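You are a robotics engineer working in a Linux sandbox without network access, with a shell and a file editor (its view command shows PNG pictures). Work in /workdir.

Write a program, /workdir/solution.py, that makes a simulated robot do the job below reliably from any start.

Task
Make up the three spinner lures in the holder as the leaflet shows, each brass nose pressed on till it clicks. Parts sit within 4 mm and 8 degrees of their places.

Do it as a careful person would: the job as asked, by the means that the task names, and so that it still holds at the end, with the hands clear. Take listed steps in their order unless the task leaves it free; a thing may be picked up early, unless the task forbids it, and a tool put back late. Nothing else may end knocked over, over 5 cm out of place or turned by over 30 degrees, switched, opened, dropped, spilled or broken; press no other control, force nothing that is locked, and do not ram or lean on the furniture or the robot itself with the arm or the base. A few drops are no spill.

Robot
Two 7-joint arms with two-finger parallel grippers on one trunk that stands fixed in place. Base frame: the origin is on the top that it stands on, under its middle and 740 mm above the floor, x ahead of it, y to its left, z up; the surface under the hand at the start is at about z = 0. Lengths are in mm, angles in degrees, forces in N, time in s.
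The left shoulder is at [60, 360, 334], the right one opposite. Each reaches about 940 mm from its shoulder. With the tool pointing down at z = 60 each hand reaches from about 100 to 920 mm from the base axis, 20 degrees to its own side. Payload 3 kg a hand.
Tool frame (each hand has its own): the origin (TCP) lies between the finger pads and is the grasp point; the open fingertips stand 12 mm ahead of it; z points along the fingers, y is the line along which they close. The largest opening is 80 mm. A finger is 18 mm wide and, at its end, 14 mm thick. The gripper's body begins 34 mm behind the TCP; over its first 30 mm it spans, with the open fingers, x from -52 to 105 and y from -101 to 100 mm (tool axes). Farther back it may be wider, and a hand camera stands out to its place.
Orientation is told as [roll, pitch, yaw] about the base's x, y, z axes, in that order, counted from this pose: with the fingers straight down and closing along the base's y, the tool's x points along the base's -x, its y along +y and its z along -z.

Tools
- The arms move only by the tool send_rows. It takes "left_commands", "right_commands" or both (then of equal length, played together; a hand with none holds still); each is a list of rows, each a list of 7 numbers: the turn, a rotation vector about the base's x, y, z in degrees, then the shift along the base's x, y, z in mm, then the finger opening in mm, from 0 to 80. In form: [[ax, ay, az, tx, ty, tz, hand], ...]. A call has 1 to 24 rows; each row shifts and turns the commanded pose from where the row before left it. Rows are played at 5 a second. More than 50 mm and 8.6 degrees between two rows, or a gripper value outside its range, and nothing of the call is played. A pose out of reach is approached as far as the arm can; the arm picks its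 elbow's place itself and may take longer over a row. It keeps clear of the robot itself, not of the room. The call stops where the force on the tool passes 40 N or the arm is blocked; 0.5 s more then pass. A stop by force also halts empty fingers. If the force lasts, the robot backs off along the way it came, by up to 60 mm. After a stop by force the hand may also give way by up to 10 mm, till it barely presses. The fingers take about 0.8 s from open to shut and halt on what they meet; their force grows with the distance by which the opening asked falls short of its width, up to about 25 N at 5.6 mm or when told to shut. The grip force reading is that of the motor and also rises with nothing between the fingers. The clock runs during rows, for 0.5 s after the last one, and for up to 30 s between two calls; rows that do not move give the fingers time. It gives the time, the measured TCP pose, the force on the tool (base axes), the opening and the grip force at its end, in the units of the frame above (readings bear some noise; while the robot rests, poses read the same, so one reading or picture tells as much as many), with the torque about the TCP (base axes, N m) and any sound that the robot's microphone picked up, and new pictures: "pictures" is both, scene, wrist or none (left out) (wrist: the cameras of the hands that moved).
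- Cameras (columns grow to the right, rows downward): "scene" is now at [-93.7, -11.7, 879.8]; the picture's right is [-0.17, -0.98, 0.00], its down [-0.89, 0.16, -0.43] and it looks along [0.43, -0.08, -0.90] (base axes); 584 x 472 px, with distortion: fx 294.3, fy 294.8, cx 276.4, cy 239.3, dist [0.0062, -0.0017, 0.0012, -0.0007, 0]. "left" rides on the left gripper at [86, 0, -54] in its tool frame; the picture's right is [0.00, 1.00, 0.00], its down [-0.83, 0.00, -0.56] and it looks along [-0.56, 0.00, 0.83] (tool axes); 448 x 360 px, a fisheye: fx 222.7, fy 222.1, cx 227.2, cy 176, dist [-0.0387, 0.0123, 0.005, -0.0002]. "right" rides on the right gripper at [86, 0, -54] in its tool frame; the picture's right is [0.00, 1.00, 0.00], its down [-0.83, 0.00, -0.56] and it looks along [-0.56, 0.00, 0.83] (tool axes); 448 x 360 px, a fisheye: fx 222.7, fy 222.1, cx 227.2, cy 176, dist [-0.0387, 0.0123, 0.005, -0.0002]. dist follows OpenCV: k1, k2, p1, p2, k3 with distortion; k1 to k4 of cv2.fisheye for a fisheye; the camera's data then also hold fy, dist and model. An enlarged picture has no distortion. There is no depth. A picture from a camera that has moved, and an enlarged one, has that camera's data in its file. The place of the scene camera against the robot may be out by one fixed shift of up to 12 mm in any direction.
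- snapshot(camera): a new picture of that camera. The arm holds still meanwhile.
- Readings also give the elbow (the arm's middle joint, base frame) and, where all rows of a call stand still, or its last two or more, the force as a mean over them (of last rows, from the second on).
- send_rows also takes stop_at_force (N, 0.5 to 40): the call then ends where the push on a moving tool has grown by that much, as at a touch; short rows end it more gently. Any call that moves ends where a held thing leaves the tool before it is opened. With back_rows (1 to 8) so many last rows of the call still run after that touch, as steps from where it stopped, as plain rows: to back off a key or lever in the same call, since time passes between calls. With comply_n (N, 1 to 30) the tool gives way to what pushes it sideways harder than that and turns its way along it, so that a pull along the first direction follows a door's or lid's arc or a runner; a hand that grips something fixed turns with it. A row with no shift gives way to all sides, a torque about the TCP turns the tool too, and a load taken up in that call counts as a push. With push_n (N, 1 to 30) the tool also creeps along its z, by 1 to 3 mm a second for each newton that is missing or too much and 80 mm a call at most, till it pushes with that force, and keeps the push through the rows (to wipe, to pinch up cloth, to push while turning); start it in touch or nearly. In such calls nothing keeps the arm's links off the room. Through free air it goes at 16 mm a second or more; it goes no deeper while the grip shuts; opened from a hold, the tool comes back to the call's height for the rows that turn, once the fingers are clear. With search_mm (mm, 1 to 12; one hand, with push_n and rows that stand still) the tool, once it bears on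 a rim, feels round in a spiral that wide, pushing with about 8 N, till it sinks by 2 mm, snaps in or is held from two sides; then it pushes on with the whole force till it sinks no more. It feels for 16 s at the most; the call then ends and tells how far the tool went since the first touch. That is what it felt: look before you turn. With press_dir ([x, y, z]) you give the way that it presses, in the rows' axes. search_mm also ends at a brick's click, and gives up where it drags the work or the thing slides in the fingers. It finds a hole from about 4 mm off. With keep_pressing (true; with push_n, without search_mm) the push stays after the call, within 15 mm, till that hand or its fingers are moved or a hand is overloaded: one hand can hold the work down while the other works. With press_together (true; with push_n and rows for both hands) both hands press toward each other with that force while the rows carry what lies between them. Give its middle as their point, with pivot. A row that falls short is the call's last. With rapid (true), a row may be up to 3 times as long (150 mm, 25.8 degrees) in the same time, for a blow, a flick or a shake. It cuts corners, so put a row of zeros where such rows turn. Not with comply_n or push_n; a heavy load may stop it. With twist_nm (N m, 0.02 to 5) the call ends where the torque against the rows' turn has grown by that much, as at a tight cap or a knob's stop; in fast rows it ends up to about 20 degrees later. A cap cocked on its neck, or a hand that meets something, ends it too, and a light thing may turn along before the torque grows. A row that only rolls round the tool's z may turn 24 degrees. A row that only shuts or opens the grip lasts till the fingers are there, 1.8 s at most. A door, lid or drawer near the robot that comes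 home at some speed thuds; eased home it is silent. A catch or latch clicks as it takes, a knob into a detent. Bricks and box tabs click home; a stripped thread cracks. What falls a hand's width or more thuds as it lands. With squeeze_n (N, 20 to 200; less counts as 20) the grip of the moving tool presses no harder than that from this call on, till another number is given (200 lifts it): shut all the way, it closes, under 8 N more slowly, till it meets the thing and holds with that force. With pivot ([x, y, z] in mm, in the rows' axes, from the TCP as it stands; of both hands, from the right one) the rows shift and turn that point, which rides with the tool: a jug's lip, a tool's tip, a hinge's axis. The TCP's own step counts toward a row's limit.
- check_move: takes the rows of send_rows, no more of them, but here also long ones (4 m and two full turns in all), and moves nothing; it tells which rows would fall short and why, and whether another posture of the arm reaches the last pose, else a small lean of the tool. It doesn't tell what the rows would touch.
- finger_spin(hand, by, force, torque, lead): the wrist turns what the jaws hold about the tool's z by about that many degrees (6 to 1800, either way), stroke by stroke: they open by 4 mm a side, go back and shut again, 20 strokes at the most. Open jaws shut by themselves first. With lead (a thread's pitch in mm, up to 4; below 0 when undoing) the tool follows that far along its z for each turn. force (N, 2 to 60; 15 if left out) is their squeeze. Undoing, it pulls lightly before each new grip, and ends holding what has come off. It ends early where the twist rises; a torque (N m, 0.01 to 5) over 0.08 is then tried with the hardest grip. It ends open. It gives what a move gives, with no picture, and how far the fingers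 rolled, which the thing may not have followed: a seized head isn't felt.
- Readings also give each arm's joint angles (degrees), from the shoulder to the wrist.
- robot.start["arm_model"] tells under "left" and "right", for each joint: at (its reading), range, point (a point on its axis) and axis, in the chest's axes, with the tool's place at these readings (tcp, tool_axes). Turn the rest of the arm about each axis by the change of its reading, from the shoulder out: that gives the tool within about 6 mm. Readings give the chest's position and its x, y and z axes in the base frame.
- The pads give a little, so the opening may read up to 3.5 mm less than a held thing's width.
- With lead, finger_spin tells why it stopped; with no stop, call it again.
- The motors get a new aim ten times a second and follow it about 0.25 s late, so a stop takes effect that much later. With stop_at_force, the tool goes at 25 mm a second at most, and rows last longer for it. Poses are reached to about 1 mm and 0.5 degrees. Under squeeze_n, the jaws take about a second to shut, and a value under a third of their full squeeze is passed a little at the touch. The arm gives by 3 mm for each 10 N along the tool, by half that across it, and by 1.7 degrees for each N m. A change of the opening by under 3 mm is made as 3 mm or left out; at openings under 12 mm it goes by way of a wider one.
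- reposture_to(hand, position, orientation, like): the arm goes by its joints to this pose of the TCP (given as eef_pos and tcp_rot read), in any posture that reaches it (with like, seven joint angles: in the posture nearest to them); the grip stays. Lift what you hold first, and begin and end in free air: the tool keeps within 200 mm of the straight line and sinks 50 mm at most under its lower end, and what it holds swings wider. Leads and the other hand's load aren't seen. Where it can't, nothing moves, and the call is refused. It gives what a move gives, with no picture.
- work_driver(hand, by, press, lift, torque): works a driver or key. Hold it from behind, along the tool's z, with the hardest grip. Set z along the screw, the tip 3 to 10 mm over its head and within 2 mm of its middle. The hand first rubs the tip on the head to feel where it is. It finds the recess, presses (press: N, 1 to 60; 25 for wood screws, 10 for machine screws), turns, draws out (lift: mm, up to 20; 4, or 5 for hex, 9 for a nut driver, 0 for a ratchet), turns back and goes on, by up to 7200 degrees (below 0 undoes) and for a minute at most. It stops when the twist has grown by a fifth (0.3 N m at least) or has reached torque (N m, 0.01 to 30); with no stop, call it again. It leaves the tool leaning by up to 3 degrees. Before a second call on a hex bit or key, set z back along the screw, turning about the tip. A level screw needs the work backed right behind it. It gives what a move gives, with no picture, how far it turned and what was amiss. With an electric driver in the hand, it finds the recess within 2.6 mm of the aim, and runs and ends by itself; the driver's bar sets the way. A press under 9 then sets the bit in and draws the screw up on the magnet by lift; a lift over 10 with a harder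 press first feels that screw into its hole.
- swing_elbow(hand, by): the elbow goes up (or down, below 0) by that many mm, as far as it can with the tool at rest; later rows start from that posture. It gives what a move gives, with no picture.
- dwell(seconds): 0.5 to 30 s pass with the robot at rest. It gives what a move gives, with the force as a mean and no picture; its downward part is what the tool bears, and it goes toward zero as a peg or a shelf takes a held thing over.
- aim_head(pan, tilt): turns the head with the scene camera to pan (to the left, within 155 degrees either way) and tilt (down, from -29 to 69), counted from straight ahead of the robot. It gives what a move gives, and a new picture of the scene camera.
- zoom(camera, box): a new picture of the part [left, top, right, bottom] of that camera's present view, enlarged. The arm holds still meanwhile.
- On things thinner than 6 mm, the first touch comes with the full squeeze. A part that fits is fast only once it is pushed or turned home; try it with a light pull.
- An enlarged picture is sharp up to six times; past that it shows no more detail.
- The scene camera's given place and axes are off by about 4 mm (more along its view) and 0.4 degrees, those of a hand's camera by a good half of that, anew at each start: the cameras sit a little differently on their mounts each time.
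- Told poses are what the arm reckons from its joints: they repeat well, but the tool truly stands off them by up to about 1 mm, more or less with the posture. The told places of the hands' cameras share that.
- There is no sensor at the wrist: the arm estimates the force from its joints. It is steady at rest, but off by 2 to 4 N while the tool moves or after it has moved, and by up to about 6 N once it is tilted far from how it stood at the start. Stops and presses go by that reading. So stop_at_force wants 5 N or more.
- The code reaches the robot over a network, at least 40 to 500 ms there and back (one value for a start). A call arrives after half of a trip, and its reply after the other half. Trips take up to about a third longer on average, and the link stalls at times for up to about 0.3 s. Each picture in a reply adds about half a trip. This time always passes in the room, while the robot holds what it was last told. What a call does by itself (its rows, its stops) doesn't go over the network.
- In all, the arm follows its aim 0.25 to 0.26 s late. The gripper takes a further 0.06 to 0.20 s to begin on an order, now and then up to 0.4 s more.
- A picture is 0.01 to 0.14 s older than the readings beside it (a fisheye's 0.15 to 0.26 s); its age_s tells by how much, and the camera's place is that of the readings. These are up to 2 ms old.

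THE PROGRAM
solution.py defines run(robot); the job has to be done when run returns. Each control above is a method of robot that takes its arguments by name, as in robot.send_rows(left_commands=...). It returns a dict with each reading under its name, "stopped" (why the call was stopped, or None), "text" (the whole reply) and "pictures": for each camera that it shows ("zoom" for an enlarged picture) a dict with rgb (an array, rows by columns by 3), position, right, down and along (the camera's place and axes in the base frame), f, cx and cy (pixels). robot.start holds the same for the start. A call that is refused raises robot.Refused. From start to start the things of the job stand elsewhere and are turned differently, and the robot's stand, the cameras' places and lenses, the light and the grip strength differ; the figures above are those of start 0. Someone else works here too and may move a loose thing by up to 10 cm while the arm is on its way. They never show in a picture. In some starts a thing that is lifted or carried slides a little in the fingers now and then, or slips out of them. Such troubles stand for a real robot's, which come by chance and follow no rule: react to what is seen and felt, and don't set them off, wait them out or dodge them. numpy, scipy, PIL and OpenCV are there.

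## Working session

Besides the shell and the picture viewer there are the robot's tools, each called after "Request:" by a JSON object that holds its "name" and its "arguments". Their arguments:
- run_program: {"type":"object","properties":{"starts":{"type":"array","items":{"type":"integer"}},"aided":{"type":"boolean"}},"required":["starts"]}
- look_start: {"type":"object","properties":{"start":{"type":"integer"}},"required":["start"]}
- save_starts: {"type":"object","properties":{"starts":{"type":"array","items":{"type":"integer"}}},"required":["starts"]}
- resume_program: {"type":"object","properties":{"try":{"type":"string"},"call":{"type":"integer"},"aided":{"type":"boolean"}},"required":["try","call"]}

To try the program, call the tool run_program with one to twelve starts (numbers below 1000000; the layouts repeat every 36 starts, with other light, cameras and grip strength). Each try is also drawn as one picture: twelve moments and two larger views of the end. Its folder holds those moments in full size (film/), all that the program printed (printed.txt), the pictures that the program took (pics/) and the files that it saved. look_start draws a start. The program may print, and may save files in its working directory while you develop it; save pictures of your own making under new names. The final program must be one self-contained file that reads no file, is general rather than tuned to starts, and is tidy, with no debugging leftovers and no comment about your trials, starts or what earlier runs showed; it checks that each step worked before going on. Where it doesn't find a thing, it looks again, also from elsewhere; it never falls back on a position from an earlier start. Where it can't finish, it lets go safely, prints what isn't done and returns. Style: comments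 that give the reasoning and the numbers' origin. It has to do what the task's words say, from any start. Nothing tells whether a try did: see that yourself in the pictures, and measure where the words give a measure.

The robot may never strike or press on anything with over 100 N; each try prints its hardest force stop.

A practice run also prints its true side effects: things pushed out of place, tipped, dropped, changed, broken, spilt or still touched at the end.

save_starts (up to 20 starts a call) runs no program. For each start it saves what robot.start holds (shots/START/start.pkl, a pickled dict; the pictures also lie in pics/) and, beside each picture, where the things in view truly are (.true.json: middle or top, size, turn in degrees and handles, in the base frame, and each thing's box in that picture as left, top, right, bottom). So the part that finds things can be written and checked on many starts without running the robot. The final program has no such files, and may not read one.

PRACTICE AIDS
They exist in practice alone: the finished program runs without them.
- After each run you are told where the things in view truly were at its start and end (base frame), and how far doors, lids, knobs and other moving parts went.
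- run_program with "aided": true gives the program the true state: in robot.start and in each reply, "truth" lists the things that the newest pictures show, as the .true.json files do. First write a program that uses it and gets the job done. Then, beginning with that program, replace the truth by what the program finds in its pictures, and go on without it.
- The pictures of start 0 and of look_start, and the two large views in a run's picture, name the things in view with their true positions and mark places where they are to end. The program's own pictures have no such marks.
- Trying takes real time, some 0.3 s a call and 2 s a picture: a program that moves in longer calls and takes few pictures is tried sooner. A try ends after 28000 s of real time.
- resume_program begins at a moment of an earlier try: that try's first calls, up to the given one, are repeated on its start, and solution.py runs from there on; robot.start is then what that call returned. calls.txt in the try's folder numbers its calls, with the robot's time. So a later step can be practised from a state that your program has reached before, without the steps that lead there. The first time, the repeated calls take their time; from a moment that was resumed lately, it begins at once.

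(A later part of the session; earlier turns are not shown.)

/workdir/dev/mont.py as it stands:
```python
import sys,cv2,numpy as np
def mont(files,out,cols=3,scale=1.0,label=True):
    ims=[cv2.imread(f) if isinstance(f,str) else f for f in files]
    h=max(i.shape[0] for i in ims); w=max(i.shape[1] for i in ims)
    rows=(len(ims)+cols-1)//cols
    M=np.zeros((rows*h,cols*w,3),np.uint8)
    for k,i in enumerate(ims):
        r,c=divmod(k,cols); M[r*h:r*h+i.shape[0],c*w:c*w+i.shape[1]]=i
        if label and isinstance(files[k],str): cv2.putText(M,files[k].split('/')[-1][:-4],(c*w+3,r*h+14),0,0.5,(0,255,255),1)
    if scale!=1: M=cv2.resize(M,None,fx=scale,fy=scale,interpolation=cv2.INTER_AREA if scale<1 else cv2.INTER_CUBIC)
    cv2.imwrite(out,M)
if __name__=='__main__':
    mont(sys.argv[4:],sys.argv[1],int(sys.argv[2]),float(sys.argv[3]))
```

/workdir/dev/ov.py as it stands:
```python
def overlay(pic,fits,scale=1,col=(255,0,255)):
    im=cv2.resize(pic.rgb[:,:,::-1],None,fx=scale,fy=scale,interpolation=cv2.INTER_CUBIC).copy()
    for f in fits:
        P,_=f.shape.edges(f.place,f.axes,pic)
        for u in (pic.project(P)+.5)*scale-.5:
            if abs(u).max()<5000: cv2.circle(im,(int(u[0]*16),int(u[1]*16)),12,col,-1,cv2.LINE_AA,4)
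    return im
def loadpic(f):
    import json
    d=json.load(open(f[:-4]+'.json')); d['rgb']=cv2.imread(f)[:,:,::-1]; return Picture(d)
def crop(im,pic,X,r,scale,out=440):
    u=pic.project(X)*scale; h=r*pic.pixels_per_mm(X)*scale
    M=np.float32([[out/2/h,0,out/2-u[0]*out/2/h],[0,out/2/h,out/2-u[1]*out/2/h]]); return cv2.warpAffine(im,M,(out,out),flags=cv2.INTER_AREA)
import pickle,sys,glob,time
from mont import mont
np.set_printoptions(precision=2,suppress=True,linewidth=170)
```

```bash
cd /workdir; cat src/g_bench.py src/h_know.py
```

```text
# ---------------------------------------------------------------------------------------------
# The bench
# ---------------------------------------------------------------------------------------------

def best_rectangle(image, length, width, yaws):
    """Column, row and turn of the rectangle (in pixels) that stands out most from its border."""
    reach = int(np.hypot(length, width) / 2) + 8
    x, y = np.meshgrid(*[np.arange(-reach, reach + 1.0)] * 2)
    best = []
    for yaw in yaws:
        edge = beside(block((0, 0), yaw, length, width, 0), np.dstack([x, y]))
        inner, border = edge < 0, (edge > 0) & (edge < 6)
        scores = cv2.filter2D(image, -1, (inner / inner.sum() - border / border.sum()).astype(np.float32))
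        _, score, _, (column, row) = cv2.minMaxLoc(scores)
        best.append((score, column, row, yaw))
    return max(best)


def shadow(obstacle, eye, z):
    """Points that span what an obstacle hides from a camera, on the level z."""
    x, y, cos, sin, half_length, half_width, rounding, top = obstacle
    corners = cuboid(2 * half_length, 2 * half_width, min(top, 0.7 * eye[2])) @ [[cos, sin, 0], [-sin, cos, 0], [0, 0, 1]]
    corners = (corners[:, None] + circle(rounding + 2, 0, (x, y), sides=12)).reshape(-1, 3)
    return eye + (corners - eye) * (eye[2] - z) / (eye[2] - corners[:, 2:])


class Bench:
    """Where the large things stand. `inward` points at the wall, `along` runs beside it."""

    def __init__(self, robot):
        self.robot = robot
        # The robot stands on the bench at 45 degrees to the wall, its head turned to the work.
        self.side = 1 if robot.start["head pan, tilt"][0] < 0 else -1
        self.inward, self.along = heading(45 * self.side), heading(-45 * self.side)
        self.camera_error = np.zeros(6)
        self.tiles, self.boards, self.holder, self.rack, self.leaflet = [], [], None, None, None

    def spot(self, inward, along, z=0.0):
        return np.multiply.outer(inward, self.inward) + np.multiply.outer(along, self.along) + z * UP

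    def photograph(self):
        """Cover the reach of both arms with enlarged pictures of the head camera."""
        whole = Picture(self.robot.aim_head(pan=-30 * self.side, tilt=62)["pictures"]["scene"])
        boxes = [whole.box_round(self.spot(inward, along), 175) for inward in (-20, 260) for along in (20, 280, 540, 800)]
        self.tiles = [Picture(self.robot.zoom(camera="scene", box=box)["pictures"]["zoom"]) for box in boxes]

    @property
    def pictures(self):
        return [tile.corrected(self.camera_error) for tile in self.tiles]

    def top_view(self, pictures, pitch, z, obstacles=()):
        """The pictures joined into a view from above, with the grey of the bench as 1 in each colour.

        Returns the view, where it is known, and the places of its pixels. What the obstacles hide
        is left out.
        """
        points = self.spot(*np.meshgrid(np.arange(-240, 500, pitch), np.arange(-130, 980, pitch), indexing="ij"), z)
        view, known = np.ones(points.shape, np.float32), np.zeros(points.shape[:2], bool)
        for picture in pictures:
            colours, inside = picture.sample(points)
            colours, inside = colours + np.float32(8), inside.astype(np.uint8)
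            for obstacle in obstacles:
                hidden = (shadow(obstacle, picture.eye, z) - points[0, 0]) @ np.c_[self.along, self.inward] / pitch
                cv2.fillConvexPoly(inside, cv2.convexHull(np.round(hidden).astype(np.int32)), 0)
            shared, new = (inside > 0) & known, (inside > 0) & ~known
            if new.any():
                # Each picture has an exposure of its own.
                ratios = view[shared] / colours[shared] if shared.sum() > 100 else 1 / colours[new]
                view[new] = colours[new] * np.median(ratios, axis=0)
                known |= new
        if known.any():
            view[known] /= np.median(view[known], axis=0)
        return view, known, points

    def map(self):
        """Find the leaflet, the holder, the two boards and the rack."""
        pitch = 2.0
        view, _, points = self.top_view(self.pictures, pitch, 6)
        inward = points @ self.inward
        light = cv2.blur(view.min(axis=2), (3, 3))
        wood = (view[..., 0] > 1.5 * view[..., 2]).astype(np.float32)

        count, labels, stats, _ = cv2.connectedComponentsWithStats(((light > 1.3) & (inward > 200)).astype(np.uint8))
        paper = labels == 1 + np.argmax(stats[1:, cv2.CC_STAT_AREA]) if count > 1 else labels < 0
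        if paper.sum() * pitch ** 2 < 8000:
            raise Setback("the leaflet is not to be seen")
        # Its foot is the longest side of its outline that faces the robot.
        hull = cv2.approxPolyDP(cv2.convexHull(cv2.findNonZero(paper.astype(np.uint8))), 2, True)[:, 0]
        sides = [(a, b) for a, b in zip(hull, np.roll(hull, -1, axis=0)) if b[0] > a[0]]
        a, b = (points[row, column] for column, row in max(sides, key=lambda ends: ends[1][0] - ends[0][0]))
        self.leaflet = at_height((a + b) / 2, 0), unit(b - a)
        behind = (points - self.leaflet[0]) @ self.behind_leaflet > -6

        def find(shape, image, yaws):
            length, width, _ = np.ptp(shape.points, axis=0)
            score, column, row, yaw = best_rectangle(image, length / pitch, width / pitch, yaws)
            if score < 0.15:
                raise Setback(f"the {shape.name} is not to be seen")
            direction = np.cos(np.radians(yaw)) * self.along + np.sin(np.radians(yaw)) * self.inward
            fit = self.measure(Fit(shape, at_height(points[row, column], 0), turn(yaw_of(direction) * UP)))
            image[beside(self.outline(fit), points) < 4] = image.min()
            return fit

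        if self.holder is None:
            self.holder = find(HOLDER, np.where(behind | (inward < -40), 1, np.clip(light, 1, 1.6)), range(-6, 7, 3))
        wood[behind] = 0
        self.boards = [find(BOARD, wood, range(-90, 90, 3)) for _ in range(2)]
        self.rack = find(RACK, wood, range(-90, 90, 3))

    def measure(self, guess):
        """Fit a thing that stands flat on the bench in the head camera's pictures."""
        pictures = sorted(self.pictures, key=lambda p: np.abs(p.project(guess.middle) - np.array(p.rgb.shape[1::-1]) / 2).max())[:2]
        guesses = [replace(guess, axes=turn(yaw * UP) @ guess.axes) for yaw in (-3, -1.5, 0, 1.5, 3)]
        return refine(scan(guesses, pictures, lattice(18, 1), blur=1.5)[0], pictures, (3, 3, 0), (0, 0, 2))

    @property
    def behind_leaflet(self):
        return self.side * np.cross(UP, self.leaflet[1])

    @staticmethod
    def outline(fit):
        return block(fit.place, yaw_of(fit.axes[:, 0]), *np.ptp(fit.shape.points, axis=0))

    def robot_parts(self):
        """The wall, the head's mast with its foot, and the arms' bases."""
        return [block(self.spot(1050, 0), yaw_of(self.inward), 1000, 4000, 2000),
                post((0, 0), 55, 30), block((-15, 0), 0, 160, 48, 130, 5), block((-160, 0), 0, 240, 140, 130),
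                post((60, 360), 95, 420), post((60, -360), 95, 420)]

    def tall_things(self):
        """All that stands up from the bench, but for the boards."""
        if self.leaflet is None:
            # Not mapped yet: keep above the leaflet's height everywhere.
            return self.robot_parts() + [block(self.spot(250, 450), yaw_of(self.along), 1000, 700, 270)]
        things = self.robot_parts() + [self.outline(self.holder), self.outline(self.rack)]
        yaw = yaw_of(self.holder.axes[:, 0])
        for x in (-30, 30):
            # The holder's four lugs, with their bolts.
            things.append(block(self.holder.place + x * self.holder.axes[:, 0], yaw, 24, 92, 4))
            things += [post(self.holder.place + self.holder.axes @ [x, y, 0], 6.5, 9) for y in (-35, 35)]
        # The leaflet is a tent 420 wide, 193 deep and 265 high.
        foot, direction = self.leaflet
        for z in np.arange(0, 265, 26.5):
            things.append(block(foot + 96 * self.behind_leaflet, yaw_of(direction), 430, 197 - z * 193 / 265, z + 26.5))
        return things

    def obstacles(self):
        # The mast leans back from its foot, so it hides less of the bench than this post would.
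        things = self.tall_things() + [post((0, 0), 35, 1200)]
        for board in self.boards:
            things.append(self.outline(board))
            things += [post(board.place + board.axes @ [x, y, 0], 2, 18) for x in (-62, 0, 62) for y in (-36, 36)]
        return things

    def blobs(self, pictures):
        """Places where something the size of a part stands out, the plainest first."""
        pitch = 1.5
        view, known, points = self.top_view(pictures, pitch, 8, self.tall_things())
        tone = np.log(cv2.GaussianBlur(view, (0, 0), 0.5))
        # What is hidden is taken for bare bench, as bright as the bench near by.
        bare = (known & (np.abs(tone[..., 0] - tone[..., 2]) < 0.15)).astype(np.float32)
        near = cv2.blur(tone * bare[..., None], (61, 61)) / (cv2.blur(bare, (61, 61))[..., None] + 1e-3)
        tone = np.where(known[..., None], tone, near)
        # Channels: brightness, and two of hue, which no shadow changes.
        tone = cv2.transform(tone, np.array([[0.6, 0.6, 0.6], [1.4, 0, -1.4], [0.8, -1.6, 0.8]]))
        # A part differs from what lies round it in every direction; the edge of a board does not.
        yaws = [*range(0, 360, 20), *(yaw_of(board.axes[:, 0]) + k for board in self.boards for k in (0, 90, 180, 270))]
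        contrast = np.full(known.shape, 0.6, np.float32)
        for yaw in yaws:
            differences = []
            for distance in (17, 30):
                column, row = distance / pitch * heading(yaw) @ np.c_[self.along, self.inward]
                step = tone - cv2.warpAffine(tone, np.float32([[1, 0, -column], [0, 1, -row]]), known.shape[::-1],
                                             borderMode=cv2.BORDER_REPLICATE)
                # Shadows take away up to about a quarter of the light.
                step[..., 0] = np.maximum(np.maximum(step[..., 0], 0), -0.7 * step[..., 0] - 0.25)
                differences.append(np.sqrt(cv2.transform(step ** 2, np.ones((1, 3)))))
            contrast = np.minimum(contrast, np.maximum(*differences))
        strength = cv2.GaussianBlur(np.maximum(contrast - 0.07, 0) * known, (0, 0), 4.5 / pitch)
        peaks = (strength == cv2.dilate(strength, np.ones((11, 11)))) & (strength > 0.05)
        return sorted(zip(strength[peaks], points[peaks]), key=lambda peak: -peak[0])


# ---------------------------------------------------------------------------------------------
# Telling the parts apart
# ---------------------------------------------------------------------------------------------

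SURE = 0.55  # a part that is there bears out 0.6 to 0.9 of its outline, clutter up to 0.45


def attitudes(shape, leaning):
    """Axes in which the shape rests on a flat top or, if `leaning`, against an edge as well."""
    # Each entry: roll about the shape's x, pitch about its y, and the yaws worth telling apart.
    if shape is PROPELLER:
        flat = [(0, 0, range(0, 180, 10)), (90, 0, range(0, 180, 10))]
        more = [(roll, pitch, range(0, 180, 10)) for roll, pitch in ((30, 0), (-30, 0))]
        more += [(roll, 18, range(0, 360, 10)) for roll in (0, 45, 90, 135)]
    elif shape is NOSE:
        flat = [(0, 0, range(0, 180, 15)), (0, 90, range(0, 360, 12))]
        more = [(0, pitch, range(0, 360, 12)) for pitch in (22, 45, 68, 112)]
    elif shape is BODY:
        flat = [(0, 0, [0]), (0, 90, range(0, 360, 5))]
        more = [(0, pitch, range(0, 360, 5)) for pitch in (70, 80, 98)]
    else:
        flat = [(0, 0, [0]), (0, 90, range(0, 180, 20))]
        more = [(0, pitch, range(0, 360, 30)) for pitch in (22, 45, 68)]
    return [turn(yaw * UP) @ turn([0, pitch, 0]) @ turn([roll, 0, 0])
            for roll, pitch, yaws in flat + (more if leaning else []) for yaw in yaws]


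def recognise(pictures, place, shapes, hidden, reach=14):
    """The best fit of any of the shapes with its middle within `reach` of the place, or None."""
    def guesses(shape, middle, leaning):
        return [Fit(shape, middle - axes @ shape.middle, axes) for axes in attitudes(shape, leaning)]

    fits = []
    for shape in shapes:
        # A part's middle may be anywhere from 5 above the bench to 7 above the holder.
        rough = scan(guesses(shape, at_height(place, 17), False), pictures, lattice(reach, 1.2, range(-12, 16, 3)), 1.2)[0]
        if rough.share > 0.2:
            close = scan(guesses(shape, rough.middle, True), pictures, lattice(4, 0.8, range(-4, 5, 2)))
            close = close[:3] + [guess for guess in close[3:] if guess.tilt < 1][:1]
            close = [refine(guess, pictures, (2, 2, 2), (12, 12, 12), hidden=hidden) for guess in close]
            # A bead looks much the same from all sides; in doubt it stands as beads mostly do.
            fits.append(max(close, key=lambda fit: fit.share + 0.04 * (fit.tilt < 8)))
    fits = [fit for fit in fits if fit.share > SURE and fit.length > 30]
    if not fits:
        return None
    fit = max(fits, key=lambda fit: fit.evidence)
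    if fit.shape not in (NOSE, BODY) and fit.tilt > 90:
        fit = fit.turned(180 * fit.axes[:, 0])  # beads and propellers are alike at both ends
    return replace(fit, colour=colour_of(fit, pictures))


def settled(fit):
    """A fit that is all but upright or lying is exactly so, and rests on the nearest top."""
    for pitch in (0, 90):
        if abs(fit.tilt - pitch) < 6:
            fit = fit.turned((fit.tilt - pitch) * unit(np.cross(fit.axes[:, 2], UP)))
    gaps = fit.points[:, 2].min() - LEVELS
    gap = gaps[np.abs(gaps).argmin()]
    return replace(fit, place=fit.place - gap * UP) if abs(gap) < 2.5 else fit


def tint_mismatch(rgb, surroundings, colour):
    rgb = np.asarray(rgb) + 4.0
    *hue, lightness = TINTS[colour]
    return np.sum((rgb / rgb.max() - hue) ** 2) + 0.03 * np.log(rgb.max() / (np.max(surroundings) + 4.0) / lightness) ** 2


def colour_of(fit, pictures):
    inner, outer = [], []
    for picture in pictures:
        mask = np.zeros(picture.rgb.shape[:2], np.uint8)
        for solid in fit.shape.solids[:3 if fit.shape is PROPELLER else 1]:
            pixels = picture.project(fit.place + solid @ fit.axes.T)
            cv2.fillConvexPoly(mask, cv2.convexHull(np.round(pixels).astype(np.int32)), 1)
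        inner.append(picture.rgb[cv2.erode(mask, np.ones((5, 5))) > 0])
        outer.append(picture.rgb[mask == 0])
    inner, outer = (np.median(np.vstack(pixels), axis=0) for pixels in (inner, outer))
    return min(PALETTE[fit.shape], key=lambda colour: tint_mismatch(inner, outer, colour))


def footprints(fit):
    """Obstacles that stand for a part."""
    if fit.shape is BODY and fit.tilt < 20:
        # As thick as the body all the way up: a thin wire would pass between the hand's balls.
        return [post(fit.middle, 7.5, fit.points[:, 2].max())]
    things = []
    for points in [fit.place + solid @ fit.axes.T for solid in fit.shape.solids] if fit.shape is BODY else [fit.points]:
        middle, (length, width), yaw = cv2.minAreaRect(points[:, :2].astype(np.float32))
        rounding = 0.4 * min(length, width)
        things.append(block(middle, yaw, length - 2 * rounding, width - 2 * rounding, points[:, 2].max(), rounding))
    return things


def camera_error(sightings, spread, slack, places, guess=(), views=0):
    """Solve for a camera's error (see Picture.corrected) from where things showed in its pictures.

    `sightings` holds (number of the view, picture, key, apparent place). places(unknowns) gives
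    the true places by their keys, and `guess` starts those unknowns off. The error is expected to
    be as large as `spread`, and each of the `views` to be out by `slack` on its own.
    """
    def misfit(values):
        error, unknowns, shifts = np.split(values, [6, 6 + len(guess)])
        true, shifts = places(unknowns), shifts.reshape(-1, 3)
        misses = [(picture.corrected(error).project(true[key] + shifts[view]) - picture.project(apparent))
                  / picture.pixels_per_mm(apparent) for view, picture, key, apparent in sightings]
        return np.r_[error / spread, shifts.ravel() / slack, np.ravel(misses) / (slack / 3)]

    values = least_squares(misfit, np.r_[np.zeros(6), guess, np.zeros(3 * views)], loss="soft_l1", f_scale=2.0).x
    return values[:6], values[6:6 + len(guess)]
```

```bash
cd /workdir; cat dev/lib.py dev/data.py dev/t3.py dev/d2.py
```

```text
import pickle,sys,glob,time,json,os
sys.path.insert(0,'/workdir/dev')
import numpy as np
from mont import mont
np.set_printoptions(precision=2,suppress=True,linewidth=170)
exec(''.join(open(f).read() for f in sorted(glob.glob('/workdir/src/*.py')))); exec(open('/workdir/dev/ov.py').read())
def dec(d):
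    p=object.__new__(Picture); p.rgb=cv2.imdecode(d['png'],1); p.eye,p.axes,p.focal,p.centre=d['eye'],d['axes'],d['focal'],d['centre']; p.fisheye=False; p.edge_maps={}; return p
class FakeRobot:
    Refused=RuntimeError
    def __init__(s,start): s.start=dict(start); s.start['pictures']={k:dict(rgb=np.zeros((360,448,3),np.uint8),position=[0,0,0],right=[1,0,0],down=[0,1,0],along=[0,0,1],f=222,cx=224,cy=180) for k in('left','right')}
def loadrun(d,cls=None):
    D=pickle.load(open(d+'/data.pkl','rb')); r=FakeRobot(D['start']); b=(cls or Bench)(r)
    b.tiles=[dec(t) for t in D['tiles']]; b.holder=Fit(HOLDER,*D['holder']); b.rack=Fit(RACK,*D['rack']); b.boards=[Fit(BOARD,*x) for x in D['boards']]; b.leaflet=D['leaf']
    return D,r,b
exec(open('dev/lib.py').read())
cal=pickle.load(open('dev/cal.pkl','rb'))
def looks(runs=None):
  for d in sorted(glob.glob('runs/01[678]*'),key=lambda s:s[-3:]):
    if runs and d[-3:] not in runs: continue
    D,r,b=loadrun(d)
    c=np.mean([cal[d,s][6:8] for s in('left','right')],axis=0); shift=np.r_[c-b.holder.place[:2],0]
    for i,l in enumerate(D['looks']):
        P=[dec(p).corrected(cal[d,l['side']][:6]) for p in l['pics']]
        X=l['place']+shift
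        T=[t for t in D['truth'] if 'board' not in t['name'] and 'rack' not in t['name'] and level_distance(t['centre'],X)<24]
        t=min(T,key=lambda t:level_distance(t['centre'],X)) if T else None
        yield dict(id=d[-3:]+'.%d'%i,P=P,X=X,t=t,s=l['strength'],b=b,shift=shift,T=T,D=D)
exec(open('dev/lib.py').read())
HOLES = Shape("holes", [], [(circle(HOLE_RADIUS, 0, (k * HOLE_PITCH, 0)), UP) for k in (-1, 0, 1)], spacing=1.0)
def sightings(holder,pictures,top=HOLDER_TOP):
    out=[]
    for index,picture in enumerate(pictures):
        guesses=[Fit(HOLES,at_height(holder.place,top),turn(y*UP)@holder.axes) for y in (-1.5,0,1.5)]
        g=scan(guesses,[picture],lattice(24,1),blur=1.2)[0]
        for k in (-1,0,1):
            start=Fit(HOLE,g.place+k*HOLE_PITCH*g.axes[:,0],np.eye(3))
            f=refine(scan([start],[picture],lattice(4,.5))[0],[picture],(2,2,0),(0,0,0))
            if f.share>.6: out.append((index,k,f.place,f.share))
    return out
def solve(holder,pictures,S,free):
    def res(v):
        err,(x,y,yaw,z,pitch),slack=v[:6],v[6:11],v[11:].reshape(-1,3)
        r=[err/[2.5,2.5,2.5,.25,.25,.25],slack.ravel()/.35,[(z-HOLDER_TOP)/(10 if free else .01),(pitch-60)/(.01)]]
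        for i,k,seen,_ in S:
            p=pictures[i]; hole=np.array([x,y,z])+k*pitch*heading(yaw)+slack[i]
            r.append((p.corrected(err).project(hole)-p.project(seen))/p.pixels_per_mm(seen)/.12)
        return np.concatenate(r)
    v0=np.r_[np.zeros(6),holder.place[:2],yaw_of(holder.axes[:,0]),HOLDER_TOP,60,np.zeros(3*len(pictures))]
    s=least_squares(res,v0); C=np.linalg.inv(s.jac.T@s.jac)
    return s.x,np.sqrt(np.diag(C)),s.fun[8+3*len(pictures):].std()*.12
if __name__=='__main__':
 for d in sys.argv[1:]:
  D,r,b=loadrun(d)
  for side,P in D['cal'].items():
    P=[dec(p) for p in P]; S=sightings(b.holder,P)
    for free in (0,1):
        x,sd,rms=solve(b.holder,P,S,free)
        print(d[-3:],side,len(P),len(S),'err',x[:6],'holder',x[6:10],'sd',sd[[0,1,2,6,7,9]],'rms %.2f slack %.2f'%(rms,x[11:].std()))
import pickle, time
np.set_printoptions(precision=2,suppress=True,linewidth=160)
def enc(p): return dict(png=cv2.imencode('.png',p.rgb)[1],eye=p.eye,axes=p.axes,focal=p.focal,centre=p.centre)
class Spy:
    def __init__(s,robot): s.r=robot; s.T={}; s.start=robot.start; s.Refused=robot.Refused; s.n=0
    def __getattr__(s,k):
        def f(**kw):
            r=getattr(s.r,k)(**kw); s.n+=1
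            for t in r.get('truth') or []: s.T[(t['name'],tuple(t['centre']))]=t
            return r
        return f
HOLES = Shape("holes", [], [(circle(HOLE_RADIUS, 0, (k * HOLE_PITCH, 0)), UP) for k in (-1, 0, 1)], spacing=1.0)
LOG=open('log.txt','w')
def print(*a): LOG.write(' '.join(map(str,a))+'\n'); LOG.flush()
def run(robot):
    robot=Spy(robot); D={}
    bench=Bench(robot)
    near,far=[Arm(robot,s) for s in (('right','left') if bench.side>0 else ('left','right'))]
    near.home,far.home=np.array([-60.,-10,0,125,0,65,0]),np.array([32.,-42,0,135,0,87,0])
    for arm in (far,near):
        arm.move(at_height(arm.place,400),step=45); arm.travel(bench.obstacles(),arm.home); print(arm.side,arm.place)
    bench.photograph(); bench.map(); blobs=bench.blobs(bench.pictures)
    whole=Picture(robot.snapshot(camera='scene')['pictures']['scene'])
    D['leaflet']=enc(Picture(robot.zoom(camera='scene',box=whole.box_round(bench.leaflet[0]+48*bench.behind_leaflet+130*UP,265))['pictures']['zoom']))
    D.update(side=bench.side,tiles=[enc(p) for p in bench.tiles],blobs=blobs,start={k:v for k,v in robot.start.items() if k!='pictures'},
             holder=(bench.holder.place,bench.holder.axes),rack=(bench.rack.place,bench.rack.axes),boards=[(b.place,b.axes) for b in bench.boards],leaf=bench.leaflet,cal={},looks=[])
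    racked=[bench.rack.place+k*52*bench.rack.axes[:,0] for k in (-1,0,1)]
    obstacles=bench.obstacles()+[post(p,14,94) for p in racked]+[post(p,23,30) for s,p in blobs if s>.15]
    active=[None]
    def use(arm):
        if active[0] not in (None,arm): active[0].travel(obstacles,active[0].home)
        active[0]=arm
    def views(arm,target,yaws,tilts,dists,spread,obs):
        grid=list(itertools.product(yaws,tilts,dists))
        axes=np.array([tool_axes(y,t) for y,t,_ in grid]); d=np.array([g[2] for g in grid],float)
        places=target-axes[:,:,2]*d[:,None]
        post_,cost=arm.rate(obstacles,places,axes,80,[(0,-spread-6,6),(0,spread+6,6)])
        hid=covered_by(obs,target); ring=target+circle(9,3,sides=6)[:6]
        for i in np.flatnonzero(np.isfinite(cost)):
            cost[i]+=.4*d[i]+.04*np.abs(post_[i]-arm.posture).sum()+sum(60*hid(ring,places[i]+axes[i]@(arm.mount[0]+[0,k*spread,0])).mean() for k in(-1,1))
        return [(cost[i],arm,post_[i],places[i],axes[i],grid[i]) for i in np.flatnonzero(np.isfinite(cost))]
    def go(cands):
        for c in sorted(cands,key=lambda c:c[0])[:3]:
            try: use(c[1]); c[1].travel(obstacles,c[2]); return c
            except Setback as e: print('  setback',e,c[5])
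    mid=at_height(bench.holder.place,HOLDER_TOP)
    for arm in (near,far):
        D['cal'][arm.side]=[]
        for yaw in range(0,360,60):
            y0=yaw_of(bench.inward)+yaw
            c=go(views(arm,mid,[y0-15,y0,y0+15],[-25,-12,0,15,30],[60,90],0,[]))
            print('cal',arm.side,yaw,c and (round(c[0]),c[5],c[2]))
            if c: D['cal'][arm.side].append(enc(arm.look(mid,85)))
    targets=[(1,at_height(p,50),55) for p in racked]+[(s,p,36) for s,p in blobs[:16] if s>.1]
    for s,p,reach in sorted(targets,key=lambda t:t[1]@bench.along):
        t0=time.time()
        obs=[o for o in obstacles if level_distance(o,p)>22 or o[2+2]>0]
        c=go([v for arm in (far,near) for v in views(arm,p,range(0,360,30),[-15,0,15,30],[55,85,125],28,obs)])
        print('look',round(s,2),np.array([p@bench.inward,p@bench.along]),c and (c[1].side,round(c[0]),c[5]),round(time.time()-t0,1))
        if c:
            arm=c[1]; pics=[]
            try:
                for k in (-1,1):
                    arm.move(c[3]+k*28*c[4][:,1],c[4]); pics.append(enc(arm.look(p,reach)))
                D['looks'].append(dict(side=arm.side,place=p,strength=s,pics=pics))
            except Setback as e: print('  setback',e)
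    use(None)
    D['truth']=list(robot.T.values()); pickle.dump(D,open('data.pkl','wb')); print('calls',robot.n,len(D['truth']))
```

View /workdir/start0/pics/000_scene.png

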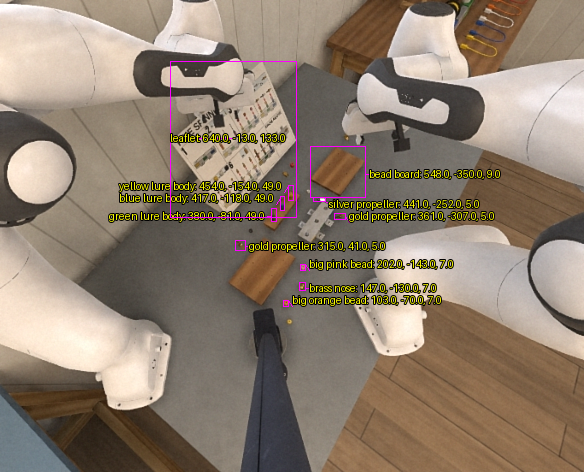

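```bash
cd /workdir; ls runs/018_start119 runs/018_start119/film | head -50; cat runs/018_start119/printed.txt | tail -40; cat dev/ov.py dev/mont.py; ls ex v | head -80
```

```text
runs/018_start119:
calls.txt
data.pkl
film
film.png
log.txt
pics
printed.txt
solution.py

runs/018_start119/film:
00_0s.png
01_13s.png
02_38s.png
03_56s.png
04_72s.png
05_90s.png
06_100s.png
07_119s.png
08_140s.png
09_165s.png
10_196s.png
11_220s.png
def overlay(pic,fits,scale=1,col=(255,0,255)):
    im=cv2.resize(pic.rgb[:,:,::-1],None,fx=scale,fy=scale,interpolation=cv2.INTER_CUBIC).copy()
    for f in fits:
        P,_=f.shape.edges(f.place,f.axes,pic)
        for u in (pic.project(P)+.5)*scale-.5:
            if abs(u).max()<5000: cv2.circle(im,(int(u[0]*16),int(u[1]*16)),12,col,-1,cv2.LINE_AA,4)
    return im
def loadpic(f):
    import json
    d=json.load(open(f[:-4]+'.json')); d['rgb']=cv2.imread(f)[:,:,::-1]; return Picture(d)
def crop(im,pic,X,r,scale,out=440):
    u=pic.project(X)*scale; h=r*pic.pixels_per_mm(X)*scale
    M=np.float32([[out/2/h,0,out/2-u[0]*out/2/h],[0,out/2/h,out/2-u[1]*out/2/h]]); return cv2.warpAffine(im,M,(out,out),flags=cv2.INTER_AREA)
import pickle,sys,glob,time
from mont import mont
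np.set_printoptions(precision=2,suppress=True,linewidth=170)
import sys,cv2,numpy as np
def mont(files,out,cols=3,scale=1.0,label=True):
    ims=[cv2.imread(f) if isinstance(f,str) else f for f in files]
    h=max(i.shape[0] for i in ims); w=max(i.shape[1] for i in ims)
    rows=(len(ims)+cols-1)//cols
    M=np.zeros((rows*h,cols*w,3),np.uint8)
    for k,i in enumerate(ims):
        r,c=divmod(k,cols); M[r*h:r*h+i.shape[0],c*w:c*w+i.shape[1]]=i
        if label and isinstance(files[k],str): cv2.putText(M,files[k].split('/')[-1][:-4],(c*w+3,r*h+14),0,0.5,(0,255,255),1)
    if scale!=1: M=cv2.resize(M,None,fx=scale,fy=scale,interpolation=cv2.INTER_AREA if scale<1 else cv2.INTER_CUBIC)
    cv2.imwrite(out,M)
if __name__=='__main__':
    mont(sys.argv[4:],sys.argv[1],int(sys.argv[2]),float(sys.argv[3]))
ex:
base.py
e1.py
e10.py
e2.py
e3.py
e4.py
e5.py
e6.py
e7.py
e8.py
e9.py
ik2.py

v:
big.png
body.png
m.png
m2.png
m3.png
nose.png
p.png
prop.png
small.png
```

```bash
cd /workdir; cat ex/base.py; for i in 6 7 8 9 10; do echo "--- e$i"; cat ex/e$i.py; done | head -260
```

```text
import numpy as np, cv2, pickle, json
from scipy.spatial.transform import Rotation as Rot
np.set_printoptions(precision=2,suppress=True,linewidth=160)
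R0=np.diag([-1.,1,-1])
def rot(r,p,y): return Rot.from_euler('xyz',[r,p,y],degrees=True).as_matrix()@R0
def tool(yaw,tilt=0):
    # tilt>0: camera side raised
    return rot(0,tilt,yaw)
def project(p,X):
    X=np.asarray(X,float); d=X-p['position']
    x,y,z=d@p['right'],d@p['down'],d@p['along']
    fy=p.get('fy',p['f']); m=p.get('model')
    if m=='fisheye':
        k=p['dist']; r=np.hypot(x,y)+1e-9; t=np.arctan2(r,z); td=t*(1+k[0]*t**2+k[1]*t**4+k[2]*t**6+k[3]*t**8)
        a,b=x/r*td,y/r*td
    else:
        a,b=x/z,y/z
        if m=='radial':
            k=p['dist']; r2=a*a+b*b; s=1+k[0]*r2+k[1]*r2**2+k[4]*r2**3
            a,b=a*s+2*k[2]*a*b+k[3]*(r2+2*a*a), b*s+k[2]*(r2+2*b*b)+2*k[3]*a*b
    return np.stack([p['f']*a+p['cx'],fy*b+p['cy']],-1)
class Arm:
    def __init__(s,robot,side):
        s.robot=robot; s.side=side; s.read(robot.start); s.Pc=s.P.copy(); s.Rc=s.R.copy(); s.g=80
        p=robot.start['pictures'].get(side) or robot.snapshot(camera=side)['pictures'][side]
        s.cam=None
        if p:
            s.cam=dict(p); s.m=s.R.T@(p['position']-s.P); s.A={k:s.R.T@p[k] for k in('right','down','along')}
    def read(s,r):
        s.r=r; s.P=np.array(r[s.side+'_eef_pos'],float); s.R=rot(*r[s.side+'_tcp_rot'])
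        s.F=np.array(r[s.side+'_contact_force']); s.gap=r[s.side+'_finger_gap']; s.q=np.array(r[s.side+'_joint angles'])
    def rows(s,rows,**kw):
        r=s.robot.send_rows(**{s.side+'_commands':[[float(v) for v in w] for w in rows]},**kw); s.read(r)
        if r['stopped']:
            print('STOP',r['stopped']); s.Pc=s.P.copy(); s.Rc=s.R.copy()
        else:
            for w in rows:
                s.Pc=s.Pc+w[3:6]; s.Rc=Rot.from_rotvec(w[:3],degrees=True).as_matrix()@s.Rc
        return r
    def move(s,P=None,R=None,g=None,step=35,astep=8,hold=0,**kw):
        P=s.Pc if P is None else np.array(P,float); R=s.Rc if R is None else R
        if g is not None: s.g=g
        d=P-s.Pc; a=Rot.from_matrix(R@s.Rc.T).as_rotvec(degrees=True)
        n=max(1,int(np.ceil(max(np.linalg.norm(d)/step,np.linalg.norm(a)/astep))))
        rows=[np.r_[a/n,d/n,s.g]]*n+[np.r_[np.zeros(6),s.g]]*hold
        while rows:
            r=s.rows(rows[:24],**kw); rows=rows[24:]
            if r['stopped']: break
        return r
    def camera(s):
        c=dict(s.cam); c['position']=s.P+s.R@s.m
        for k in s.A: c[k]=s.R@s.A[k]
        return c
    def zoom(s,X,half):
        c=s.camera(); u=project(c,X); h=half/np.linalg.norm(X-c['position'])*c['f']; h=max(h,30)
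        box=[int(max(0,u[0]-h*1.24)),int(max(0,u[1]-h)),int(min(447,u[0]+h*1.24)),int(min(359,u[1]+h))]
        r=s.robot.zoom(camera=s.side,box=box); return r['pictures']['zoom']
    def err(s):
        return s.P-s.Pc, Rot.from_matrix(s.R@s.Rc.T).as_rotvec(degrees=True)
def setup(robot):
    sg=1 if robot.start['head pan, tilt'][0]<0 else -1
    main=Arm(robot,'right' if sg>0 else 'left'); oth=Arm(robot,'left' if sg>0 else 'right')
    oth.move(oth.P+[0,0,120]); oth.move([340,200*sg,620])
    print('parked',oth.P,oth.q,oth.r[oth.side+'_elbow'])
    return sg,main,oth

def show(A,tag): print(tag,'P',A.P,'err',A.err()[0],'F',A.F,'gap',A.gap,A.r[A.side+'_grasp_force'],[l for l in A.r['text'].split('\n') if 'sound' in l or 'click' in l or 'hear' in l])
def tr(r,name):
    for t in r['truth']:
        if name in t['name']: print('   truth',t['name'],t['centre'],t['yaw'],t['tilt'],t['foot_top_z'])
n=np.array([1,1,0])/2**.5; w=np.array([1,-1,0])/2**.5; up=np.array([0,0,1.])
class Kin:
    def __init__(s,start,side):
        m=start['arm_model'][side]; C=np.array(start['chest axes']).T; o=np.array(start['chest position'])
        s.at=np.array(m['at']); s.lim=np.array(m['range']); s.pt=np.array(m['point'])@C.T+o; s.ax=np.array(m['axis'])@C.T
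        s.ax/=np.linalg.norm(s.ax,axis=1)[:,None]
        s.tcp=C@m['tcp']+o; s.R=C@np.array(m['tool_axes']).T
    def fk(s,q):
        R=np.eye(3); t=np.zeros(3); pts=[]; axs=[]
        for p,a,d in zip(s.pt,s.ax,np.radians(q-s.at)):
            pts.append(R@p+t); axs.append(R@a)
            r=cv2.Rodrigues(a*d)[0]; t=R@(p-r@p)+t; R=R@r
        return R@s.tcp+t,R@s.R,np.array(pts),np.array(axs)
    def ik(s,P,R,q):
        q=np.array(q,float)
        for i in range(60):
            p,r,pts,axs=s.fk(q); e=np.r_[P-p,300*cv2.Rodrigues(R@r.T)[0][:,0]]
            if np.linalg.norm(e)<.3: return q
            J=np.vstack([np.cross(axs,p-pts).T,300*axs.T]); e*=min(1,100/np.linalg.norm(e))
            q=q+np.degrees(J.T@np.linalg.solve(J@J.T+100*np.eye(6),e)); q=np.clip(q,s.lim[:,0]+2,s.lim[:,1]-2)
        return None
--- e6
def zs(robot,cam,X,h):
    u=project(cam,X)
    box=[float(max(0,u[0]-h*1.237)),float(max(0,u[1]-h)),float(min(583,u[0]+h*1.237)),float(min(471,u[1]+h))]
    return robot.zoom(camera='scene',box=box)['pictures']['zoom']
def run(robot):
    sg,A,B=setup(robot)
    A.move(A.P+[0,0,100]); A.move([330,-620*sg,480],tool(-30*sg))
    n=np.array([1,sg,0])/2**.5; w=np.array([1,-sg,0])/2**.5
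    r=robot.aim_head(pan=-20*sg,tilt=62); cam=r['pictures']['scene']
    T={}
    L=[t for t in r['truth']+robot.start['truth'] if t['name']=='leaflet']
    zs(robot,cam,np.array(L[0]['centre']) if L else n*430+w*430+[0,0,130],cam['f']*0.27)
    for a in (0,240):
        for b in (50,300,550,800):
            u=project(cam,n*a+w*b); h=cam['f']*0.17
            r=robot.zoom(camera='scene',box=[float(max(0,u[0]-h*1.237)),float(max(0,u[1]-h)),float(min(583,u[0]+h*1.237)),float(min(471,u[1]+h))])
            for t in r['truth']: T[(t['name'],tuple(t['centre']))]=t
    json.dump(list(T.values()),open('truth.json','w'))
--- e7
def run(robot):
    A=Arm(robot,'right')
    A.move(A.P+up*120,g=14)
    for t in (45,55,62,68,-20,-26,-32):
        R=tool(-45,t); X=n*-60+w*(650 if t>0 else 800)
        A.move(X+up*200,R); A.move(X+up*70); r=A.move(X+up*8,step=3,stop_at_force=5); show(A,f'tilt {t} expect {12*np.cos(np.radians(t))+9*abs(np.sin(np.radians(t))):.1f}'); print(A.q)
        A.move(X+up*200)
    # nose at (695,-427), eye toward 179
    X=np.array([694.5,-427,0]); R=tool(179-360,55); a=np.array([-1,0.017,0])
    A.move([550,-450,300],tool(-45)); A.move([600,-430,300],tool(-110)); A.move([650,-430,250],tool(-179,20)); A.move(X+up*150,R,g=30); show(A,'above'); print(A.q)
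    A.move(X+up*60,hold=2); A.zoom(X+up*7,25)
    g=X+a*-1.0
    A.move(g+a*3+up*15.5,step=8,hold=2); show(A,'down'); A.zoom(X+up*7,25)
    A.move(g=0,hold=4); show(A,'grip'); A.zoom(X+up*7,25)
    A.move(A.P+up*150,hold=2); show(A,'lift'); A.zoom(A.P-up*7,25); A.move(hold=1)
--- e8
def rep(A,P,R,q):
    r=A.robot.reposture_to(hand=A.side,position=[float(v) for v in P],orientation=Rot.from_matrix(R@R0).as_euler('xyz',degrees=True).tolist(),like=[float(v) for v in q])
    A.read(r); A.Pc=np.array(P,float); A.Rc=R; print('rep',r['t'],r['stopped'],A.err(),A.q,q)
def run(robot):
    A=Arm(robot,'right'); A.g=0
    K=Kin(pickle.load(open('/workdir/shots/0/start.pkl','rb')),'right')
    A.move(A.P+up*150)
    h=np.array([303.3,-177.2,0]); yaw=-150; R=tool(yaw,-35); d=np.array([np.cos(np.radians(yaw)),np.sin(np.radians(yaw)),0])
    T=h-12.9*d+up*18.5
    rep(A,T+up*220,R,best(K,T+up*220,R)); print(A.r['text'])
    A.move(T+up*102,hold=2); show(A,'over'); A.zoom(h+up*100,22)
    r=A.move(T+up*80,step=2,stop_at_force=6); show(A,'in'); A.zoom(h+up*95,22); print(r['text'])
    A.move(g=30,hold=3); r=A.move(A.P+up*30,hold=2,pictures='wrist'); tr(r,'nose');  A.zoom(h+up*90,30)
    A.move(A.P+up*80)
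    R=tool(-135); rep(A,h+up*220,R,best(K,h+up*220,R)); A.move(h+up*140,g=0,hold=2); A.zoom(h+up*95,25)
    r=A.move(h+up*115,step=2,stop_at_force=5); show(A,'touch'); 
    for i in range(10):
        r=A.move(A.Pc-up*1,hold=2); show(A,'press'); print([l for l in r['text'].split('\n') if l not in A0(r)])
    r=A.move(h+up*140,hold=2,pictures='wrist'); tr(r,'nose'); A.zoom(h+up*95,25)
def A0(r): return [l for l in r['text'].split('\n') if l.startswith(('left','right','chest','head','t:'))]
--- e9
def rep(A,P,R,K):
    q=best(K,P,R)
    r=A.robot.reposture_to(hand=A.side,position=[float(v) for v in P],orientation=Rot.from_matrix(R@R0).as_euler('xyz',degrees=True).tolist(),like=[float(v) for v in q])
    A.read(r); A.Pc=np.array(P,float); A.Rc=R; print('rep',r['t'],r['stopped'],A.err(),A.q,q,A.gap)
def dirv(yaw): return np.array([np.cos(np.radians(yaw)),np.sin(np.radians(yaw)),0])
def other(r): return [l for l in r['text'].split('\n') if not l.startswith(('left','right','chest','head','t:'))]
def run(robot):
    A=Arm(robot,'right'); A.g=30
    K=Kin(pickle.load(open('/workdir/shots/0/start.pkl','rb')),'right')
    A.move(A.P+up*100)
    X=np.array([694.5,-427,0]); rep(A,X+up*200,tool(-1),K); A.move(X+up*40); A.move(X+[2,0,13.5],step=8); A.move(g=0,hold=3); show(A,'grip'); A.move(X+up*50)
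    S=n*50+w*800
    A.move(S+up*50,tool(-1+90)); A.move(S+up*14,step=8); r=A.move(g=30,hold=3); r=A.move(S+up*60,hold=5,pictures='wrist'); tr(r,'nose')
    t=min([t for t in r['truth'] if 'nose' in t['name']],key=lambda t:np.linalg.norm(t['centre']-S))
    X=np.array(t['centre'])*[1,1,0]-[.5,0,0]; a=dirv(t['yaw']); R=tool(t['yaw'],50)
    A.move(S+up*200); rep(A,X+up*200,R,K); A.move(X+up*60,hold=2); A.zoom(X+up*7,25)
    A.move(X+a*1.5+up*16,step=8,hold=2); show(A,'down')
    A.move(g=0,hold=4); show(A,'grip'); A.zoom(X+up*7,25)
    A.move(A.P+up*200,hold=2); show(A,'lift')
    h=np.array([303.3,-177.2,0]); yaw=-150; R=tool(yaw,-40); d=dirv(yaw)
    T=h-9*d+up*15
    rep(A,T+up*220,R,K)
    A.move(T+up*102,hold=2); show(A,'over'); A.zoom(h+up*100,22)
    r=A.move(T+up*80,step=2,stop_at_force=6); show(A,'in'); A.zoom(h+up*95,22); print(other(r))
    A.move(g=30,hold=3); r=A.move(A.P+up*30,hold=2,pictures='wrist'); tr(r,'nose');  A.zoom(h+up*90,30)
    A.move(A.P+up*80)
    R=tool(-135); rep(A,h+up*220,R,K); A.move(h+up*145,g=0,hold=2); A.zoom(h+up*95,25)
    r=A.move(h+up*115,step=2,stop_at_force=5); show(A,'touch'); 
    for i in range(12):
        r=A.move(A.Pc-up*1,hold=2); show(A,'press'); print(other(r))
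    r=A.move(h+up*140,hold=2,pictures='wrist'); tr(r,'nose'); A.zoom(h+up*95,25)
--- e10
def rep(A,P,R,K):
    q=best(K,P,R)
    r=A.robot.reposture_to(hand=A.side,position=[float(v) for v in P],orientation=Rot.from_matrix(R@R0).as_euler('xyz',degrees=True).tolist(),like=[float(v) for v in q])
    A.read(r); A.Pc=np.array(P,float); A.Rc=R; print('rep',r['t'],r['stopped'],A.err(),A.q,q,A.gap)
def dirv(yaw): return np.array([np.cos(np.radians(yaw)),np.sin(np.radians(yaw)),0])
def other(r): return [l for l in r['text'].split('\n') if not l.startswith(('left','right','chest','head','t:'))]

def run(robot):
    A=Arm(robot,'right'); A.g=30
    K=Kin(pickle.load(open('/workdir/shots/0/start.pkl','rb')),'right')
    A.move(A.P+up*100)
    X=np.array([694.5,-427,0]); a=dirv(179); base=X-13.5*a; G=base+10.5*a; R=tool(179,35)
    rep(A,G+up*200,R,K); A.move(G+up*60,hold=2); A.zoom(X+up*7,25)
    A.move(G+up*16.5,step=8,hold=2); show(A,'down')
    A.move(g=0,hold=4); show(A,'grip'); A.zoom(X+up*7,25)
    A.move(A.P+up*200,hold=2); show(A,'lift')
    h=np.array([303.3,-177.2,0]); yaw=-135; R=tool(yaw,-55); d=dirv(yaw)
    T=h-9.5*d
    rep(A,T+up*240,R,K)
    A.move(T+up*112,hold=2,pictures='both'); show(A,'over'); A.zoom(h+up*100,22)
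    r=A.move(T+up*85,step=2,stop_at_force=6); show(A,'in'); A.zoom(h+up*95,22); print(other(r))
    for i in range(14):
        r=A.move(A.Pc-up*1,hold=2); show(A,'press'); print(other(r),[k for k in r if not k.startswith(('left','right','chest','head'))])
        if A.F[2]>32: break
    A.zoom(h+up*90,22)
    A.move(A.P); A.move(g=30,hold=3); r=A.move(A.P+up*30,hold=2,pictures='wrist'); tr(r,'nose');  A.zoom(h+up*90,30)
    A.move(A.P+up*80)
```

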